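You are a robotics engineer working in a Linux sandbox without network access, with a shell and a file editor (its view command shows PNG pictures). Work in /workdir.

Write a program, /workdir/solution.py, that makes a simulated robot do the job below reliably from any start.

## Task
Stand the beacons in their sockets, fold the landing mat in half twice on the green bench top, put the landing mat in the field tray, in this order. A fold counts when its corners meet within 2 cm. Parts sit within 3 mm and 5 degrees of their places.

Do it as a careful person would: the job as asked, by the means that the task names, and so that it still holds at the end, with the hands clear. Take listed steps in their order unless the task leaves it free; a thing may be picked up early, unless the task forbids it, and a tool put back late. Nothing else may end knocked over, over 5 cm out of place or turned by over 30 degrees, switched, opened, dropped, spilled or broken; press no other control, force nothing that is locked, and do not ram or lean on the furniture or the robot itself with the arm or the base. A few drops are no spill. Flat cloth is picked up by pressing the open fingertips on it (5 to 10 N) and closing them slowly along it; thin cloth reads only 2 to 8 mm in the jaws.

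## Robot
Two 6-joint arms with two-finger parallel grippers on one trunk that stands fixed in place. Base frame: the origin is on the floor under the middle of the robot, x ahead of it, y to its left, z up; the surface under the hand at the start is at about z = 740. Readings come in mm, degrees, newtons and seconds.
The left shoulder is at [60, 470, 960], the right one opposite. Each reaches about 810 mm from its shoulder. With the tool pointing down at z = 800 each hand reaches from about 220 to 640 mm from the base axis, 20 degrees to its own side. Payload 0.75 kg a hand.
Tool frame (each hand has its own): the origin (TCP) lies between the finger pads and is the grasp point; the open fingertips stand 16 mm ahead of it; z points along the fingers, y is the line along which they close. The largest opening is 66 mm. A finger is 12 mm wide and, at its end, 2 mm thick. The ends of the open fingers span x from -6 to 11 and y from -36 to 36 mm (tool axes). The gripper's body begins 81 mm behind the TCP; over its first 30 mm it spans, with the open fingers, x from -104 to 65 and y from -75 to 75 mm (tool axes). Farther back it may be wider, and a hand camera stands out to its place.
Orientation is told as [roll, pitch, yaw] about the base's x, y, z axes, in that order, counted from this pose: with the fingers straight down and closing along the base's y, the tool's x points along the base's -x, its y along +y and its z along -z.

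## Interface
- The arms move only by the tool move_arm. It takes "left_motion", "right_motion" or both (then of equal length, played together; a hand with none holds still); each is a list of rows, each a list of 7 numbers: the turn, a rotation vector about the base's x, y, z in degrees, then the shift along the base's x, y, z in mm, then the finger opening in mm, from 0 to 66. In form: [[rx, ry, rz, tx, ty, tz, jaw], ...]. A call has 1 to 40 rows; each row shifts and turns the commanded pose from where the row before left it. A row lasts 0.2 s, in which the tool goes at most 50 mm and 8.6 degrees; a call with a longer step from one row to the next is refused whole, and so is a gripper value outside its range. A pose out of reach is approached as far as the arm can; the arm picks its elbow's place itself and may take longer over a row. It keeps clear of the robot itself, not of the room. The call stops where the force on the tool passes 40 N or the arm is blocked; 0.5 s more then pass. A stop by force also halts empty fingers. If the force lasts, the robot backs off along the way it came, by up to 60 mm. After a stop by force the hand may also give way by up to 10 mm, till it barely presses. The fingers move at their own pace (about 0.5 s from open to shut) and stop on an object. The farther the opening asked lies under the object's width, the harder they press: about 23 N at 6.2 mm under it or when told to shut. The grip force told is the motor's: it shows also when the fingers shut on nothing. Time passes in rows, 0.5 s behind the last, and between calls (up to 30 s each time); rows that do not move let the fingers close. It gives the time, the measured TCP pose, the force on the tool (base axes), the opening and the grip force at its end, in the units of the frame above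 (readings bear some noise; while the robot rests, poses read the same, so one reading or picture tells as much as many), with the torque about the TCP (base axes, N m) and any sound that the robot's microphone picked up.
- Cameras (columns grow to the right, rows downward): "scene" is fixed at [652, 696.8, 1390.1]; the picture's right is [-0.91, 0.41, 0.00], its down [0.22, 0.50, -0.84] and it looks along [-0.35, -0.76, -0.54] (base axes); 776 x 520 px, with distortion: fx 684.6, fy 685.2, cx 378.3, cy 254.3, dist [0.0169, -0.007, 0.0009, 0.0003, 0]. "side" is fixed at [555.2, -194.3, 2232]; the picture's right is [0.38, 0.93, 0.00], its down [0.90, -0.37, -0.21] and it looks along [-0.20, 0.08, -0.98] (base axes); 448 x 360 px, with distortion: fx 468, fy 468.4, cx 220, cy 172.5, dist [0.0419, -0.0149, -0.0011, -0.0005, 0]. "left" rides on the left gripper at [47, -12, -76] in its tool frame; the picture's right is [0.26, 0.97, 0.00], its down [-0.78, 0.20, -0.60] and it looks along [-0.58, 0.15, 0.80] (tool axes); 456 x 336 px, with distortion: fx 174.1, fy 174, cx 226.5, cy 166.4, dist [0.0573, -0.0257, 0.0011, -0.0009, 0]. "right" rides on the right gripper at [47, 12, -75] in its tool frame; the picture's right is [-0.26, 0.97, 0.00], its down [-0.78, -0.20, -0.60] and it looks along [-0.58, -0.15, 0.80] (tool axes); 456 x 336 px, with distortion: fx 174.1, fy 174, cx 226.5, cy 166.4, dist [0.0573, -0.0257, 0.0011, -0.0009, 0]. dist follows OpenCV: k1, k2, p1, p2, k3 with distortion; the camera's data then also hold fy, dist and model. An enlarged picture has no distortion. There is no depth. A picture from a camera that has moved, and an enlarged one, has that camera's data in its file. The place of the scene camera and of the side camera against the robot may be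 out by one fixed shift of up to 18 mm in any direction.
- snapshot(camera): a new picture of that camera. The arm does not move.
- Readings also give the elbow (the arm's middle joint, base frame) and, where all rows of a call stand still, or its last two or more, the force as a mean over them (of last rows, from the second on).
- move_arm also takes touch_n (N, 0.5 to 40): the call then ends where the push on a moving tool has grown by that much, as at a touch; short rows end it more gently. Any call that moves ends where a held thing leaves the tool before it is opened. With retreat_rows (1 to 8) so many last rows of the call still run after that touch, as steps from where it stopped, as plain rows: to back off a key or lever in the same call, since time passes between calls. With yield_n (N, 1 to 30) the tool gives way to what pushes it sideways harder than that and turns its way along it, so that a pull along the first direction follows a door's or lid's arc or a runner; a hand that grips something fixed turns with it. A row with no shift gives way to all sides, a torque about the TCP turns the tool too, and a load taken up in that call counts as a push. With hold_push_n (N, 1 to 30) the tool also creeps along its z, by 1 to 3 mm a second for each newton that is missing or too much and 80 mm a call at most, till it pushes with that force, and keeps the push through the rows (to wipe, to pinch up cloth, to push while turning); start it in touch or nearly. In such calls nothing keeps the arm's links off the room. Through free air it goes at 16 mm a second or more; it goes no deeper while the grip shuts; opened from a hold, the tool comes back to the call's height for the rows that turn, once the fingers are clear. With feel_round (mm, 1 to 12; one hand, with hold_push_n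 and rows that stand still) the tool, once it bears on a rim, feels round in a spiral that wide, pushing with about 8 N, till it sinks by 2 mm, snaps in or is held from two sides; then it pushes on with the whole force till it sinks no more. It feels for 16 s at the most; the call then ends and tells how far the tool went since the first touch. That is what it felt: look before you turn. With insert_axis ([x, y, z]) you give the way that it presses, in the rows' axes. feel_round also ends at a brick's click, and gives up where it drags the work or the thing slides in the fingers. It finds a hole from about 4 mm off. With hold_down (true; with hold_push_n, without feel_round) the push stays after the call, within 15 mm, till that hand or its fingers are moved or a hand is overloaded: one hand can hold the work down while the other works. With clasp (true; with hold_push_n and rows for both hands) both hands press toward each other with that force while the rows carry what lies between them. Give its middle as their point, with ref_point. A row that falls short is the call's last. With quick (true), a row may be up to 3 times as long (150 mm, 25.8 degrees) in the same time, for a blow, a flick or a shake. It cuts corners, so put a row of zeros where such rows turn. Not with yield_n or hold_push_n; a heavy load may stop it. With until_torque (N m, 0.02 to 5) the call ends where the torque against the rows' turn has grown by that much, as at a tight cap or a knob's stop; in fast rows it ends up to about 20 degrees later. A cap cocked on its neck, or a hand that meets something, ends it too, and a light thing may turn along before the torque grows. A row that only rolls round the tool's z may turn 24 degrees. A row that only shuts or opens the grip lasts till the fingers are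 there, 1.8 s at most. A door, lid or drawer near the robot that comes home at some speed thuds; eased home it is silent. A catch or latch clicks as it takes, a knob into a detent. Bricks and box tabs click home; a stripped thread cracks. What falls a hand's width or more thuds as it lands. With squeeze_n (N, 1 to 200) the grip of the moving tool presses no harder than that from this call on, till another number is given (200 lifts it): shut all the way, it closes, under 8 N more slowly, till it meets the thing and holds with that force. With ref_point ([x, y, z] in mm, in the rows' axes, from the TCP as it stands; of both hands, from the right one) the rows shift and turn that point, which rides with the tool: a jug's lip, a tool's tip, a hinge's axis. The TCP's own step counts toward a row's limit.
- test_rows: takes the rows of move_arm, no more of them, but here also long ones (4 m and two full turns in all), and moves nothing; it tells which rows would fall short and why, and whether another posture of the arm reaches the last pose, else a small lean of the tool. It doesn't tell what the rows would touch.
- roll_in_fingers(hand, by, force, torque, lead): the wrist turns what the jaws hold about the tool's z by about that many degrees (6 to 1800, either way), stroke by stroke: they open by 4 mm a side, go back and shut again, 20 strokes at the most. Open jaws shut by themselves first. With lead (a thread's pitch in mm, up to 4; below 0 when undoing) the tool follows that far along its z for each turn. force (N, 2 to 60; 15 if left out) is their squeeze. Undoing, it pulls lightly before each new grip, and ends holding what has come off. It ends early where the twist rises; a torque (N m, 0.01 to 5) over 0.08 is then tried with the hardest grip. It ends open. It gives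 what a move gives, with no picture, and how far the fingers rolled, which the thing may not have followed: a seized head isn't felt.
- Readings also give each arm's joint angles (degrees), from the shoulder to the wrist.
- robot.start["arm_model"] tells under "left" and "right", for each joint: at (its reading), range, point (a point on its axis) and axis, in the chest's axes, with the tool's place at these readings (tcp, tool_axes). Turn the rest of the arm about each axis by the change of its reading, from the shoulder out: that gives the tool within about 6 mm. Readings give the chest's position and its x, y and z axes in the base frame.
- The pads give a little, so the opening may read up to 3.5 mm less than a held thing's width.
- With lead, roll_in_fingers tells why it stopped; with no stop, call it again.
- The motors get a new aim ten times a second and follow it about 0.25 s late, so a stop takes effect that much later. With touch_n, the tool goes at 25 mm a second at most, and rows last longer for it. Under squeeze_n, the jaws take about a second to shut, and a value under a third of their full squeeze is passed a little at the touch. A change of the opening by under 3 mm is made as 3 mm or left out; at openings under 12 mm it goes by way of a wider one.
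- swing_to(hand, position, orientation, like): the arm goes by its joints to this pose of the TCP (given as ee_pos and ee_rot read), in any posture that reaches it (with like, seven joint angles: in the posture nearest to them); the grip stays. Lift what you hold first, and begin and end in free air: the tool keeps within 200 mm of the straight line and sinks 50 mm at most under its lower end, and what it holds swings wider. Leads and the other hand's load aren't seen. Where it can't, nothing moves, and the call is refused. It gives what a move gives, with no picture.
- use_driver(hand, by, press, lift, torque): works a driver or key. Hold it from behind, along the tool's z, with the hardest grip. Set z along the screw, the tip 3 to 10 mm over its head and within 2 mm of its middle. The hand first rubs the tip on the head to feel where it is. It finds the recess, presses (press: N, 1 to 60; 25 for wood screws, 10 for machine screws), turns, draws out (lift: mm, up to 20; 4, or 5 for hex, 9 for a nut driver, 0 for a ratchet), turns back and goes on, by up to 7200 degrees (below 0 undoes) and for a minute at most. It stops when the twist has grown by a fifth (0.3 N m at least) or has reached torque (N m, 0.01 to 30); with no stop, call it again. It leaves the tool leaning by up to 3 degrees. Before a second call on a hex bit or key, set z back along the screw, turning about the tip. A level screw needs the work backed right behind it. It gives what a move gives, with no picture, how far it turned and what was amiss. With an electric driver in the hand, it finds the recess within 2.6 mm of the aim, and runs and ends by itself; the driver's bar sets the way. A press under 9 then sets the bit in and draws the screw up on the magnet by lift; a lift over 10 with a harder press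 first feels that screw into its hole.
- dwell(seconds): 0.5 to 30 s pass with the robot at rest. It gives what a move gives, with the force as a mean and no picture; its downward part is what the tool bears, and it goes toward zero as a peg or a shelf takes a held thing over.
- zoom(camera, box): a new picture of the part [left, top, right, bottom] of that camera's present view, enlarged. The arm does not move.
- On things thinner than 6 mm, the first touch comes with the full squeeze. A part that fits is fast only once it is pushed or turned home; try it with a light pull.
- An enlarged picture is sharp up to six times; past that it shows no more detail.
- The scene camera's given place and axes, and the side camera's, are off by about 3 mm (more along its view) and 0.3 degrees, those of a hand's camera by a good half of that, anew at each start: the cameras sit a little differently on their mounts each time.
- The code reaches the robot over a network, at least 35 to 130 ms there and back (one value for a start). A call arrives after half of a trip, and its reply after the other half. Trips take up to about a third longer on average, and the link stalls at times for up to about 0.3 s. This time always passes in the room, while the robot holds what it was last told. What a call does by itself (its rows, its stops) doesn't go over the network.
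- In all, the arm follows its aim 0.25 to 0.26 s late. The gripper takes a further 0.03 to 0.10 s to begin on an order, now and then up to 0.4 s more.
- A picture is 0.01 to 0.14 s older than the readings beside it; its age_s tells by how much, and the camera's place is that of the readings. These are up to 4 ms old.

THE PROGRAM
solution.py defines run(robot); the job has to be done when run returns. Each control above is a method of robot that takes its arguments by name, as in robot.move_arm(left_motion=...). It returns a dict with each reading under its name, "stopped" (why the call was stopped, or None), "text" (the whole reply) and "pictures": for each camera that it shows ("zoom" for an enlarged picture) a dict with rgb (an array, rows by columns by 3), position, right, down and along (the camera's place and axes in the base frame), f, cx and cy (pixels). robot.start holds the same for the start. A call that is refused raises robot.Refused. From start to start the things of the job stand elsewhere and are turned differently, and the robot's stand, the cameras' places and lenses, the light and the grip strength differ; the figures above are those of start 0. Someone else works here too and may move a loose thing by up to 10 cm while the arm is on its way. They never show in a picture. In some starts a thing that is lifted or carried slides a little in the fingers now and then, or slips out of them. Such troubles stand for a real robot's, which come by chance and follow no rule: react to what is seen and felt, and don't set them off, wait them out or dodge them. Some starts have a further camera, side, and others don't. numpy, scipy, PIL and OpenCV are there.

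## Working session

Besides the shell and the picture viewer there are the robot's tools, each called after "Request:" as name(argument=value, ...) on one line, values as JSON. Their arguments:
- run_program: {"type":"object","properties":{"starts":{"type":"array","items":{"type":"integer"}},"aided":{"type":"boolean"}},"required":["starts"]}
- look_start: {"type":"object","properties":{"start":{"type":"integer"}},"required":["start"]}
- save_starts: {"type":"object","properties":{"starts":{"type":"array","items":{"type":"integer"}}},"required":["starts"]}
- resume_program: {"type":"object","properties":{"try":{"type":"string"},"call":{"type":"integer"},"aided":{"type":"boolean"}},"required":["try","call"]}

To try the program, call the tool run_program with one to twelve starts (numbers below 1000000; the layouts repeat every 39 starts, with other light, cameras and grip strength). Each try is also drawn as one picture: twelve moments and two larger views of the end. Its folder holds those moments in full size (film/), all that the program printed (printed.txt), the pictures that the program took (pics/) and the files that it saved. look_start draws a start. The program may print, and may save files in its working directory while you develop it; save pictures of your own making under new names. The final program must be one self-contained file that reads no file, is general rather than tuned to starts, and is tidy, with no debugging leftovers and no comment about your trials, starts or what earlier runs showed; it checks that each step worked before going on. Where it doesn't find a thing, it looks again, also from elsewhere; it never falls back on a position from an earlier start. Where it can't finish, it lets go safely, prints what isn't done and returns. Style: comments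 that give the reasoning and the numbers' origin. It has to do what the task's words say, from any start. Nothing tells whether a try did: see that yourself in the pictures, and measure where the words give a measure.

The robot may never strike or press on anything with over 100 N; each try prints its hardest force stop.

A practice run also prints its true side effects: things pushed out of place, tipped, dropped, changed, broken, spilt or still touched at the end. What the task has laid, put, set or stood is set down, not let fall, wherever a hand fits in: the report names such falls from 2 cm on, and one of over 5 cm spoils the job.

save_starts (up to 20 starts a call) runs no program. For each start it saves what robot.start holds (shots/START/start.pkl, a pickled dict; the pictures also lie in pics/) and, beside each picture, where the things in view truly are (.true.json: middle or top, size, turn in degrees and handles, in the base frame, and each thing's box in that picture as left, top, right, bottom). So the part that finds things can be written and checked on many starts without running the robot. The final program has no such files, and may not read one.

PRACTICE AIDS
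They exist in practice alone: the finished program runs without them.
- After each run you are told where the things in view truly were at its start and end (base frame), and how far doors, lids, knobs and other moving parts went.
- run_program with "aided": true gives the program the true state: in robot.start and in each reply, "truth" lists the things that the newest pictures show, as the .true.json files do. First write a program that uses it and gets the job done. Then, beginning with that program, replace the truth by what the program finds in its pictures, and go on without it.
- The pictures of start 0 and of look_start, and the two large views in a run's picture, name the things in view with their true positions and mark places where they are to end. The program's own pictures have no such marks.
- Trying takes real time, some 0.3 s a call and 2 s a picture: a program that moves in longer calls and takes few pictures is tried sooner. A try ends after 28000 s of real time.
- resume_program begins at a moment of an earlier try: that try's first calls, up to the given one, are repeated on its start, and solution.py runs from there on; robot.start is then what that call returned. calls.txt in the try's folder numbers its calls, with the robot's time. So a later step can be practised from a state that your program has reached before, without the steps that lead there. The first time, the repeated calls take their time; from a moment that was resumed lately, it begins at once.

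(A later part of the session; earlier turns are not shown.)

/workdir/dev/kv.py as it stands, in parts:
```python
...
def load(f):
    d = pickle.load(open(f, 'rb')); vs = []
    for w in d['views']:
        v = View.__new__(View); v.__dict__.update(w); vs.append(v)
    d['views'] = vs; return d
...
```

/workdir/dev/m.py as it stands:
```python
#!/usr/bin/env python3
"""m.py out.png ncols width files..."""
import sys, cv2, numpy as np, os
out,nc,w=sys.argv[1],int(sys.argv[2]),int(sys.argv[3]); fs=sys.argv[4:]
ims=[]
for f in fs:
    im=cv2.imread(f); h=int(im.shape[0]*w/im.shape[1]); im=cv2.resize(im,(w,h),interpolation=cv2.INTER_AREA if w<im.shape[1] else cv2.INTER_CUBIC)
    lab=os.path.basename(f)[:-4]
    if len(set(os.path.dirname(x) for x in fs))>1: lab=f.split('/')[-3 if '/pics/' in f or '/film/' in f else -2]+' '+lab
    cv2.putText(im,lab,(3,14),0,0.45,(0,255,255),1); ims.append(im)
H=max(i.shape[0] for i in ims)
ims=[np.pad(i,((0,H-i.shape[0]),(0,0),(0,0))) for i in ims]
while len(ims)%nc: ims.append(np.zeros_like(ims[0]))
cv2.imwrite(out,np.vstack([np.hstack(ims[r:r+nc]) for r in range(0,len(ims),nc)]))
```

```bash
cd /workdir && cat dev/e13.py | cut -c1-220 | head -70; for d in runs/019_start*; do echo "== $d"; grep -vE '^ [0-9]|^  (fit|TRUE|TEXT)' $d/log.txt | cut -c1-200 | head -12; done | head -120
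```

```text
STARTS = [2, 13, 20, 18, 38, 0, 4, 5, 8, 10, 17, 31]
COMBOS = [(th, mode, D) for D in (28, 48) for mode in ('slow', 'saw', 'fast') for th in (27, 34, 42, 52)]
def scoop_pose(edge, inward, theta, jaws, beyond, height):
    a = at_height(inward, 0); along = left_of(inward); along = along * np.sign(along[0])
    R = turn((90 - theta) * np.cross(-UP, a)) @ tool_axes(heading_of(along))
    upper = R[:, 1] * np.sign(R[2, 1])
    return tips_at(at_height(edge + beyond * inward, BENCH + height) + (jaws / 2 + 2) * upper, R), upper
def scoop(rig, room, s, edge, inward, theta, mode, D, tag):
    P = lambda beyond, h: {s: scoop_pose(edge, inward, theta, 66, beyond, h)[0]}
    a = at_height(inward, 0); lateral = np.cross(UP, a); upper = scoop_pose(edge, inward, theta, 66, 0, 0)[1]
    rig.go(P(-30, 130), step=48.0, jaws={s: 66}, squeeze_n=20); rig.go(P(-20, 60))
    edge = edge_near(rig.hand_view(s, room.marks)[0], Hold(edge, inward, 0)).edge
    rig.go(P(-14, 25)); rig.hand_view(s, room.marks); rig.settle(P(-12, 12), within=2.0, degrees=1.0, tries=2)
    rig.hold_still([s], 10, hold_push_n=4, hold_down=True, insert_axis=DOWN)
    low = rig.tips(s) - 35 * upper; say('  low tip', rnd([(low[:2] - edge) @ inward, low[2] - BENCH], 1))
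    go = D - (low[:2] - edge) @ inward; v0 = rig.hand_view(s)[0]
    if mode == 'fast': rig.play({s: [(Z3, a * go, 66)]}, quick=True)
    else:
        n = int(go / 3.0); rig.play({s: [(Z3, a * go / n + (lateral * 12 * (-1)**(k // 2) if mode == 'saw' else 0), 66) for k in range(1, n + 1)]}, hold_push_n=4, insert_axis=DOWN)
    low = rig.tips(s) - 35 * upper; went = (low[:2] - edge) @ inward
    v1 = rig.hand_view(s)[0]
    drop = np.clip((97 * np.sin(np.radians(theta)) - 40 * np.cos(np.radians(theta)) - 7) / np.cos(np.radians(theta)), 0, 31)
    shift = -drop * upper + 2 * UP
    rig.play({s: [(Z3, shift / 3, j) for j in (44, 22, 0)] + [(Z3, Z3, 0)]})
    rig.lift([s], 25, 12.0); o = rig.opening(s); v2 = rig.hand_view(s)[0]
    save('sc_%s_%d_%s_%d' % (tag, theta, mode, D), np.hstack([v0.rgb, v1.rgb, v2.rgb]))
    say('SCOOP', tag, theta, mode, D, 'went', rnd(went), 'z', rnd(low[2] - BENCH), 'o', o)
    rig.go({s: rig.pose(s).shifted(-15 * UP - 10 * a)}); rig.set_jaws({s: 25}); rig.go({s: rig.pose(s).shifted(-40 * a + 20 * UP)}, step=15.0); rig.lift([s], 70)
def job(robot):
    k = STARTS.index(which(robot)); DEV['quiet'] = True
    rig = Rig(robot); room = Room(rig); room.survey(); set_frame(room, room.look_at_mat())
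    try: Beacons(rig, room).run(); say('BEACONS done')
    except Trouble as t: say('BEACONS FAILED', t)
    rig.park(); room.look_at_mat(); t = own()[:, :2]
    e = unit(t[3] - t[0]); e1 = left_of(unit(t[1] - t[0]))
    for j, (s, edge, inward, tag) in enumerate([('right', t[1] + 25 * e, left_of(e), 'c1'), ('left', t[0] + 330 * e, -left_of(e), 'c3'), ('left', t[0] + 70 * e, -left_of(e), 'c0'), ('left', t[0] + 200 * e, -left_of(e), '
        theta, mode, D = COMBOS[(2 * k + (0, 0, 1, 7)[j] + 5 * (j == 0)) % 24]
        if s == 'right' and edge[0] < 265: continue
        scoop(rig, room, s, edge, inward, theta, mode, D, tag)
        rig.park(); room.look_at_mat()
== runs/019_start0
  tray score 0.32
tray side [270.1, -443.2] -0.0
mat [[619, 164], [582, 390], [237, 322], [301, -6]] area 0.80 True
frame [-3, 2] [2, 5]
beacons [[530, -141, 740], [461, -190, 740], [341, -171, 740]]
TAKE [341, -171, 740] 0 0
  lying? 0.00 0.39
  dome d4 [345.3, -172.1, 736.3] n 36 rms 0.30
  dome d5 [343.4, -172.2, 741.9] n 35 rms 0.32
  dome d6 [342.9, -172.2, 743.2] n 33 rms 0.46
SEAT [270.1, -515.2, 744.0]
  dome d7 [276.7, -509.0, 793.7] n 27 rms 0.60
== runs/019_start10
  tray score 0.29
tray side [271.3, -452.9] 0.1
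mat [[628, 13], [716, 230], [348, 331], [261, 2]] area 0.83 True
frame [-2, -8] [3, -4]
beacons [[441, -192, 740], [252, -123, 740], [316, -236, 740]]
TAKE [316, -236, 740] 0 0
  lying? 0.00 0.38
  dome d4 [317.3, -234.2, 733.7] n 36 rms 0.59
  dome d5 [315.7, -235.1, 737.9] n 34 rms 0.25
  dome d6 [314.9, -235.4, 739.3] n 20 rms 0.59
SEAT [271.4, -524.9, 744.0]
  dome d7 [282.2, -522.1, 793.7] n 14 rms 0.76
== runs/019_start13
  tray score 0.32
tray side [271.5, -451.1] -0.2
mat [[630, 169], [538, 376], [214, 228], [352, -77]] area 0.80 True
frame [-2, -6] [3, -3]
beacons [[579, -250, 740], [560, -155, 740], [289, -184, 740]]
TAKE [289, -184, 740] 0 0
  lying? 0.00 0.40
  dome d4 [293.7, -184.6, 736.2] n 36 rms 0.51
  dome d5 [291.8, -186.3, 741.4] n 33 rms 0.33
  dome d6 [291.2, -186.0, 742.8] n 28 rms 0.37
SEAT [271.2, -523.1, 744.0]
  dome d7 [276.3, -520.7, 790.4] n 24 rms 0.65
== runs/019_start17
  tray score 0.32
tray side [267.0, -441.1] 0.2
mat [[660, 28], [671, 253], [321, 268], [309, -66]] area 0.79 True
frame [-6, 4] [-3, 6]
beacons [[457, -216, 740], [416, -91, 740], [262, -110, 740]]
TAKE [457, -216, 740] 0 0
  lying? 0.00 0.34
  dome d4 [467.5, -218.4, 736.2] n 32 rms 0.40
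  dome d5 [467.7, -217.9, 739.8] n 24 rms 0.22
  dome d6 [466.6, -217.6, 742.7] n 18 rms 0.48
SEAT [267.2, -513.1, 744.0]
  grip [-0.7, 1.1, 33.0]
== runs/019_start18
  tray score 0.32
tray side [259.9, -452.6] -0.2
mat [[551, 40], [638, 261], [306, 379], [186, 65]] area 0.81 True
frame [-13, -8] [-9, -5]
beacons [[627, -205, 740], [459, -213, 740], [387, -191, 740]]
TAKE [387, -191, 740] 0 0
  lying? 0.00 0.43
  dome d4 [397.8, -191.9, 738.5] n 36 rms 0.29
  dome d5 [397.6, -192.1, 744.7] n 36 rms 0.51
  dome d6 [399.0, -192.1, 744.9] n 27 rms 0.60
SEAT [259.7, -524.6, 744.0]
  dome d7 [261.4, -521.7, 837.3] n 24 rms 1.08
== runs/019_start2
  tray score 0.25
tray side [273.5, -448.1] 0.0
mat [[629, -5], [623, 232], [267, 220], [281, -121]] area 0.83 True
frame [0, -3] [4, 1]
beacons [[472, -163, 740], [416, -260, 740], [332, -247, 740]]
TAKE [332, -247, 740] 0 0
  lying? 0.00 0.43
  dome d4 [333.7, -244.0, 736.8] n 36 rms 0.30
  dome d5 [332.3, -244.4, 742.3] n 36 rms 0.32
  dome d6 [332.4, -244.5, 742.5] n 25 rms 0.43
SEAT [273.5, -520.1, 744.0]
  dome d7 [278.0, -509.6, 793.2] n 27 rms 1.11
== runs/019_start20
  tray score 0.32
tray side [275.6, -502.0] 0.1
mat [[651, 8], [670, 238], [314, 262], [299, -75]] area 0.81 True
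frame [3, -7] [3, -5]
beacons [[585, -253, 740], [483, -301, 740], [424, -224, 740]]
TAKE [483, -301, 740] 0 0
  lying? 0.00 0.40
  dome d4 [483.2, -300.0, 736.8] n 36 rms 0.24
  dome d5 [481.8, -301.4, 742.2] n 26 rms 0.20
  dome d6 [481.1, -301.2, 742.9] n 26 rms 0.52
SEAT [275.7, -574.0, 744.0]
  dome d7 [284.0, -564.3, 799.6] n 23 rms 0.98
== runs/019_start31
  tray score 0.30
tray side [268.6, -444.8] -0.0
mat [[669, 147], [583, 355], [258, 214], [393, -88]] area 0.79 True
frame [-4, 0] [-1, 0]
beacons [[467, -219, 740], [268, -227, 740], [466, -138, 740]]
TAKE [268, -227, 740] 0 0
  lying? 0.00 0.37
  dome d4 [270.5, -229.5, 736.5] n 36 rms 0.51
  dome d5 [270.0, -229.2, 740.5] n 30 rms 0.33
  dome d6 [270.4, -229.6, 740.6] n 17 rms 0.33
SEAT [268.5, -516.8, 744.0]
  dome d7 [267.8, -511.6, 789.8] n 22 rms 0.51
== runs/019_start38
  tray score 0.19
tray side [271.7, -549.9] -0.1
mat [[561, -73], [592, 152], [242, 198], [199, -140]] area 0.80 True
frame [-1, -5] [4, 0]
beacons [[330, -352, 740], [506, -342, 740], [474, -124, 740]]
TAKE [330, -352, 740] 0 0
  lying? 0.00 0.36
  dome d4 [332.1, -355.0, 734.2] n 36 rms 0.53
  dome d5 [330.0, -354.8, 740.8] n 28 rms 0.29
  dome d6 [329.8, -354.8, 742.3] n 25 rms 0.44
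  dome d7 [329.8, -355.1, 741.8] n 22 rms 0.48
SEAT [271.6, -621.9, 744.0]
== runs/019_start4
  tray score 0.31
tray side [270.5, -502.3] 0.0
```

```bash
cd /workdir && python3 - <<'E'
import pickle, numpy as np
st=pickle.load(open('shots/1/start.pkl','rb'))
for s in ('left','right'):
    m=st['arm_model'][s]
    print(s, {k:(v if k!='joints' else None) for k,v in m.items()} if isinstance(m,dict) else '')
    for j in (m['joints'] if isinstance(m,dict) and 'joints' in m else []): print('  ',j)
E
cat src/35_room.py src/25_mat.py
```

```text
left {'at': [54.9, 31.05, 0.0, 57.13, 0.0, 92.6, 54.82], 'range': [[-175.0, 175.0], [-104.0, 70.0], [0.0, 0.0], [2.0, 178.0], [-175.0, 175.0], [-105.0, 126.0], [-175.0, 175.0]], 'point': [[60.0, 470.0, -48.1], [60.0, 470.0, 0.0], [60.0, 470.0, 0.0], [178.3, 301.7, 226.3], [293.3, 138.1, 232.6], [350.7, 56.4, 235.8], [349.9, 57.5, 131.1]], 'axis': [[0.0, 0.0, -1.0], [0.8181, 0.5751, 0.0], [0.0, 0.0, 0.0], [0.8181, 0.5751, 0.0], [-0.5748, 0.8177, -0.0317], [0.8181, 0.5751, 0.0], [0.0078, -0.0111, 0.9999]], 'slides': [False, False, False, False, False, False, False], 'tcp': [349.3, 58.6, 36.1], 'tool_axes': [[-1.0, 0.0005, 0.007], [0.0006, 0.9999, 0.0111], [-0.007, 0.0111, -0.9999]]}
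right {'at': [39.03, 0.99, 0.0, 88.48, -0.05, 91.18, 38.99], 'range': [[-175.0, 175.0], [-104.0, 70.0], [0.0, 0.0], [2.0, 178.0], [-175.0, 175.0], [-105.0, 126.0], [-175.0, 175.0]], 'point': [[60.0, -470.0, -48.0], [60.0, -470.0, 0.0], [60.0, -470.0, 0.0], [110.3, -429.3, 298.9], [265.6, -303.3, 300.8], [343.3, -240.3, 301.7], [342.4, -241.2, 197.0]], 'axis': [[0.0, 0.0, 1.0], [-0.6298, 0.7768, 0.0], [0.0, 0.0, 0.0], [-0.6298, 0.7768, 0.0], [0.7768, 0.6297, 0.0093], [-0.6298, 0.7768, -0.0009], [-0.0082, -0.0078, -0.9999]], 'slides': [False, False, False, False, False, False, False], 'tcp': [341.7, -241.9, 102.0], 'tool_axes': [[-1.0, 0.0001, 0.0074], [0.0001, 1.0, -0.0078], [-0.0074, -0.0078, -0.9999]]}


# ---------------------------------------------------------------- what lies where

def box(low, high, z=BENCH):
    return np.array([(x, y, z) for x in (low[0], high[0]) for y in (low[1], high[1])], float)


class Room:
    """What the cameras last showed of the bench, the tray, the beacons and the mat."""

    def __init__(self, rig):
        self.rig = rig
        self.main = next(iter(rig.fixed))
        self.bench = self.cloth = np.zeros((0, 7))
        self.tray, self.beacons = None, []

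    @property
    def marks(self):
        return np.vstack([self.bench, self.cloth] + ([self.tray.marks()] if self.tray else []))

    def forget_mat(self):
        """Once the mat has been touched, its old edges would mislead the hands' cameras."""
        self.cloth = self.cloth[:0]

    def survey(self):
        rig = self.rig
        rig.park()
        whole = rig.fixed_view(self.main)
        self.bench = bench_marks(whole)
        self.cloth = edge_marks(whole, ORANGE, 9.0)
        for name in rig.fixed:
            if name != self.main:
                other = rig.fixed_view(name)
                rig.fixed_fits[name] = locate(other, self.marks, other.eye, (0.5, 15.0), (20, 12, 8, 5, 4))
                other.correct(turn(rig.fixed_fits[name].turn), rig.fixed_fits[name].shift, other.eye)  #DEV
                log_fit(rig, name, other, self.marks, rig.fixed_fits[name])  #DEV
        self.look_at_tray()

    def views_of(self, low, high, marks):
        """Pictures of a part of the bench, one after another for as long as more are asked for:
        from the fixed cameras, then from the right hand held high over it."""
        for name in self.rig.fixed:
            yield self.rig.fixed_view(name, box(low, high))
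        for y in (-480.0, -250.0):
            self.rig.go({"right": Pose(np.array([340.0, y, 1040.0]), tool_axes(0, -15))}, step=48.0)
            yield self.rig.hand_view("right", marks)[0]

    def look_at_tray(self):
        low, high = (150, -800), (600, -150)
        for view in self.views_of(low, high, np.vstack([self.bench, self.cloth])):
            tray = find_tray(view, low, high)
            if tray and view.name in self.rig.fixed:
                view = self.rig.fixed_view(view.name, box(tray.middle - 200, tray.middle + 160))
            tray = tray and fit_tray(view, tray)
            if tray:
                self.tray = tray
                say('tray', view.name, rnd(tray.origin, 1), rnd(heading_of(tray.ahead), 1))  #DEV
                return
        raise Trouble("the field tray was not found")

    def look_at_beacons(self):
        self.beacons = []
        for view in self.views_of((170, -800), (800, 100), self.marks):
            for foot in find_domes(view):
                if all(norm(foot - other) > 30 for other in self.beacons):
                    fitted = fit_dome(view, foot + 4 * UP * self.tray.covers(foot), 0.5)
                    self.beacons.append(foot if fitted is None else fitted)
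            if len(self.beacons) >= 3:
                break
        say('beacons', rnd(self.beacons))  #DEV

    def free_spot(self, near):
        """The place on bare bench, 55 mm from everything, that is nearest to `near`."""
        low, high = near - 200, near + 200
        plan = Plan([self.rig.fixed_view(name, box(low, high)) for name in self.rig.fixed], low, high)
        spots = np.argwhere(morph(plan.masks[GREEN] | ~plan.known, cv2.MORPH_ERODE, 55))[:, ::-1] + plan.low
        spots = spots[(spots[:, 0] > 280) & ~self.tray.covers(spots, 55)]
        return at_height(spots[norm(spots - near).argmin()] if len(spots) else near, BENCH)

    def look_at_mat(self, low=(150, -250), high=(800, 600)):
        views = [self.rig.fixed_view(name, box(low, high)) for name in self.rig.fixed]
        self.cloth = edge_marks(views[0], ORANGE, 9.0)
        mat = Mat(Plan(views, low, high))
        if mat.outline is not None: save_plan('mat', mat.plan, [mat.outline], [c.tip for c in mat.corners()]); say('mat', rnd([c.tip for c in mat.corners()]), 'area %.2f' % (mat.area / MAT**2), mat.whole)  #DEV
        return mat


# ---------------------------------------------------------------- the mat in a plan

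MAT = 360.0      # the mat's side and the width of its dark hem, measured in enlarged pictures
HEM = 8.0


class Corner(NamedTuple):
    """A corner of the mat's outline: its tip and the directions of its two edges. Seen from the
    tip, `port` is the edge on the left."""
    tip: np.ndarray
    port: np.ndarray
    starboard: np.ndarray

    @property
    def inward(self):
        return unit(self.port + self.starboard)


class Mat:
    """The mat's outline in a plan: the largest orange patch with its print and its hem."""

    def __init__(self, plan):
        self.plan = plan
        self.outline = None
        count, labels, stats, _ = cv2.connectedComponentsWithStats(
            morph(morph(plan.masks[ORANGE], cv2.MORPH_OPEN, 1), cv2.MORPH_CLOSE, 12).astype(np.uint8))
        if count < 2 or stats[1:, cv2.CC_STAT_AREA].max() < 2000:
            return
        cloth = labels == 1 + stats[1:, cv2.CC_STAT_AREA].argmax()
        # At a square corner the hem reaches 1.4 times its width beyond the orange.
        hem = morph(cloth, cv2.MORPH_DILATE, int(1.5 * HEM) + 2) & ~plan.masks[GREEN] & ~plan.masks[AMBER] & plan.known
        rim = max(cv2.findContours(morph(cloth | hem, cv2.MORPH_OPEN, 1).astype(np.uint8), cv2.RETR_EXTERNAL,
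                                   cv2.CHAIN_APPROX_NONE)[0], key=cv2.contourArea)
        if cv2.contourArea(rim, True) < 0:
            rim = rim[::-1]
        self.mask = cv2.fillPoly(np.zeros(cloth.shape, np.uint8), [rim], 1) > 0
        self.outline = rim[:, 0] + plan.low     # counterclockwise
        self.area = float(self.mask.sum())
        self.middle = np.argwhere(self.mask).mean(0)[::-1] + plan.low
        self.whole = not (morph(self.mask, cv2.MORPH_DILATE, 4) & ~plan.known).any()

    def corners(self):
        """The four corners of the largest quadrilateral in the outline, counterclockwise."""
        hull = np.sort(cv2.convexHull(self.outline.astype(np.float32), returnPoints=False)[:, 0])
        points = self.outline[hull]
        best, picked = -1.0, None
        for i in range(len(points)):
            for j in range(i + 2, len(points)):
                height = (points - points[i]) @ left_of(points[j] - points[i])
                if np.ptp(height) > best:
                    best, picked = np.ptp(height), (i, j, height.argmin(), height.argmax())
        return [self.corner_at(hull[k]) for k in sorted(picked)]

    def corner_at(self, index):
        n = len(self.outline)
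        tip = self.outline[index]
        edges = []
        for sense in (-1, 1):
            run = self.outline[(index + sense * np.arange(1, 70)) % n]
            run = run[(norm(run - tip) > 6) & (norm(run - tip) < 50)]
            edges.append(unit(run.mean(0) - tip) if len(run) else unit(self.middle - tip))
        return Corner(tip.astype(float), *edges)
```

```bash
cd /workdir && grep -h -B1 '^SCOOP' runs/019_start*/log.txt | grep SCOOP | sort -k2,2 -k3,3n -k4,4 | awk '{print}' | cut -c1-80; ls runs/019_start2/*sc_*
```

```text
SCOOP c0 34 fast 28 went 28 z 3 o 1.6
SCOOP c0 34 fast 48 went -8 z 1 o 0.0
SCOOP c0 34 saw 28 went 22 z 4 o 0.0
SCOOP c0 34 saw 48 went 47 z 2 o 0.0
SCOOP c0 34 slow 28 went 15 z 3 o 0.0
SCOOP c0 34 slow 48 went 0 z 3 o 0.0
SCOOP c0 52 fast 28 went -14 z 0 o 0.0
SCOOP c0 52 fast 48 went 48 z 5 o 0.0
SCOOP c0 52 saw 28 went 24 z 3 o 0.0
SCOOP c0 52 saw 48 went 39 z 5 o 0.0
SCOOP c0 52 slow 28 went -8 z 6 o 0.0
SCOOP c0 52 slow 48 went 44 z 5 o 0.0
SCOOP c1 34 fast 28 went -4 z 6 o 1.5
SCOOP c1 34 fast 48 went 40 z 2 o 1.5
SCOOP c1 34 saw 28 went 27 z 4 o 1.7
SCOOP c1 34 saw 48 went 46 z 4 o 1.8
SCOOP c1 34 slow 28 went 25 z 1 o 1.8
SCOOP c1 52 fast 48 went 45 z 0 o 0.0
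SCOOP c1 52 saw 28 went 19 z 5 o 1.5
SCOOP c1 52 saw 48 went 47 z 5 o 1.7
SCOOP c1 52 slow 28 went 20 z 2 o 1.6
SCOOP c1 52 slow 48 went 44 z -2 o 1.6
SCOOP c3 27 fast 28 went 28 z -18 o 0.0
SCOOP c3 27 fast 48 went 11 z 61 o 0.0
SCOOP c3 27 saw 28 went -9 z 55 o 0.0
SCOOP c3 27 saw 48 went 36 z -16 o 1.7
SCOOP c3 27 slow 28 went 17 z 4 o 0.0
SCOOP c3 27 slow 48 went 41 z 2 o 1.8
SCOOP c3 42 fast 28 went -5 z 1 o 0.0
SCOOP c3 42 fast 48 went 46 z 5 o 1.6
SCOOP c3 42 saw 28 went -13 z 44 o 0.0
SCOOP c3 42 saw 48 went -45 z 65 o 0.0
SCOOP c3 42 slow 28 went 22 z 4 o 1.8
SCOOP c3 42 slow 48 went 17 z -11 o 1.7
SCOOP mid 34 fast 28 went 6 z 6 o 1.8
SCOOP mid 34 fast 48 went 45 z 4 o 0.0
SCOOP mid 34 saw 28 went 30 z 2 o 0.0
SCOOP mid 34 saw 48 went 40 z 0 o 0.0
SCOOP mid 34 slow 28 went 13 z 4 o 1.9
SCOOP mid 34 slow 48 went 33 z 2 o 1.8
SCOOP mid 52 fast 28 went 7 z 4 o 0.0
SCOOP mid 52 fast 48 went 0 z 4 o 0.0
SCOOP mid 52 saw 28 went 25 z 4 o 0.0
SCOOP mid 52 saw 48 went 42 z 3 o 1.8
SCOOP mid 52 slow 28 went 22 z 1 o 0.0
SCOOP mid 52 slow 48 went 40 z 4 o 0.0
runs/019_start2/d033_sc_c1_34_saw_28.png
runs/019_start2/d038_sc_c3_27_slow_28.png
runs/019_start2/d043_sc_c0_34_slow_28.png
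runs/019_start2/d048_sc_mid_52_saw_28.png
```

```bash
cd /workdir && python3 dev/m.py view/a.png 1 1368 $(ls runs/019_start*/*sc_c0_34_slow_48.png runs/019_start*/*sc_mid_34_slow_48.png runs/019_start*/*sc_c3_42_slow_28.png runs/019_start*/*sc_c1_52_slow_28.png runs/019_start*/*sc_c0_52_slow_48.png | head -5)
```

```text
(no output)
```

View /workdir/view/a.png

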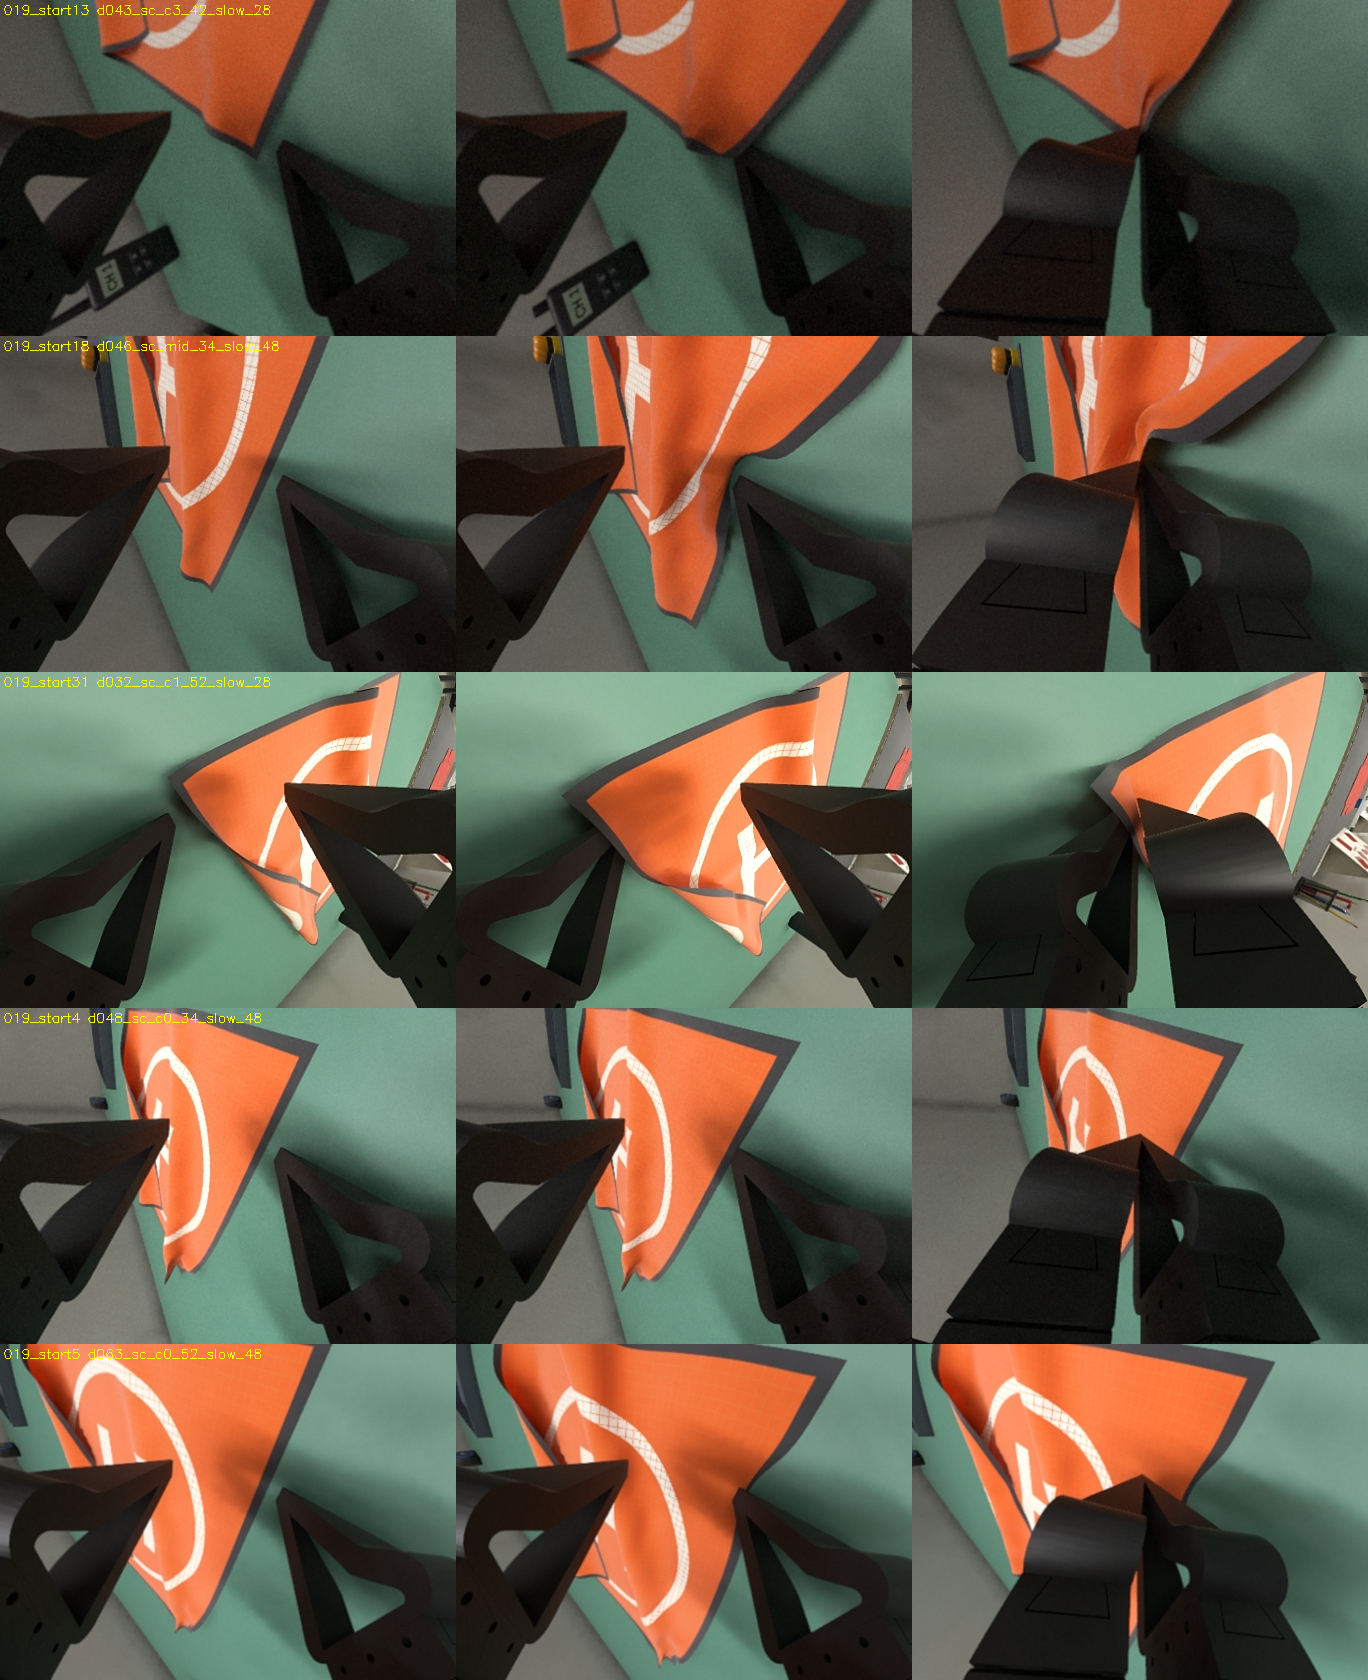

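```bash
cd /workdir && grep -n -B1 -A22 'def gather' dev/old_60_027.py dev/e19.py | cut -c1-220 | head -60; sed -n 1,40p dev/e19.py | cut -c1-200; grep -n -i -E 'diag|across' dev/e[1-8].py | cut -c1-220 | head -20
```

```text
STARTS = [1, 17, 3, 6, 7, 20, 11, 14, 16, 19, 24, 33]
def run(robot):
    try: job(robot)
    except Trouble as t: say('GAVE UP', t); print('GAVE UP', t)
def job(robot):
    n = STARTS.index(which(robot)); DEV['quiet'] = True
    DEV['beyond'] = dict(left=-5, right=11); DEV['shift'] = 4; DEV['midjaws'] = 58.0; DEV['taut'] = (0, 8)[n // 6]; DEV['gjaws'] = 50.0; DEV['sjaws'] = (30.0, 38.0)[n // 3 % 2]
    kinds = (('d', 'v'), ('x', 'y'), ('xo', 'yo'))[n % 3]
    say('VAR', kinds, DEV['taut'], DEV['sjaws'])
    rig = Rig(robot); room = Room(rig); room.survey(); set_frame(room, room.look_at_mat())
    Beacons(rig, room).run(); say('BEACONS done', rig.readings['clock'])
    f = Folding(rig, room)
    lower = f.fold_once()
    strip = f.look((200, -300), (600, 200)); t = own(); dev_state(rig, 'F1', (290, -250), (510, 130))
    say('FOLD1 err', rnd(t[0] - t[3]), rnd(t[1] - t[2]), 'open', opened())
    f.fold_again(strip, lower)
    def look(tag, low=(220, -280), high=(580, 180)):
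        packet = f.look(low, high); c = own()[:, :2].mean(0) - 25; dev_state(rig, tag, c - 85, c + 85); report(tag + '='); return packet
    packet = look('F2')
    if spread(own()) > 90: raise Trouble('fold 2')
    DEV['down'] = True
    for k, kind in enumerate(kinds):
        f.close_corners(packet, 'left', kind); packet = look('G%d' % k)
    DEV['down'] = False
    f.stow(packet); c = room.tray.middle; look('IN', c - 140, c + 140)
```

```bash
cd /workdir && ls && wc -l src/*.py
```

```text
__pycache__
build.py
dev
pics
runs
shots
solution.py
src
start0
view
   79 src/05_dev.py
  156 src/10_geometry.py
  252 src/20_vision.py
  196 src/22_kit.py
   64 src/25_mat.py
  181 src/30_rig.py
   86 src/35_room.py
  257 src/40_beacons.py
  162 src/50_pinch.py
  255 src/60_fold.py
 1688 total
```

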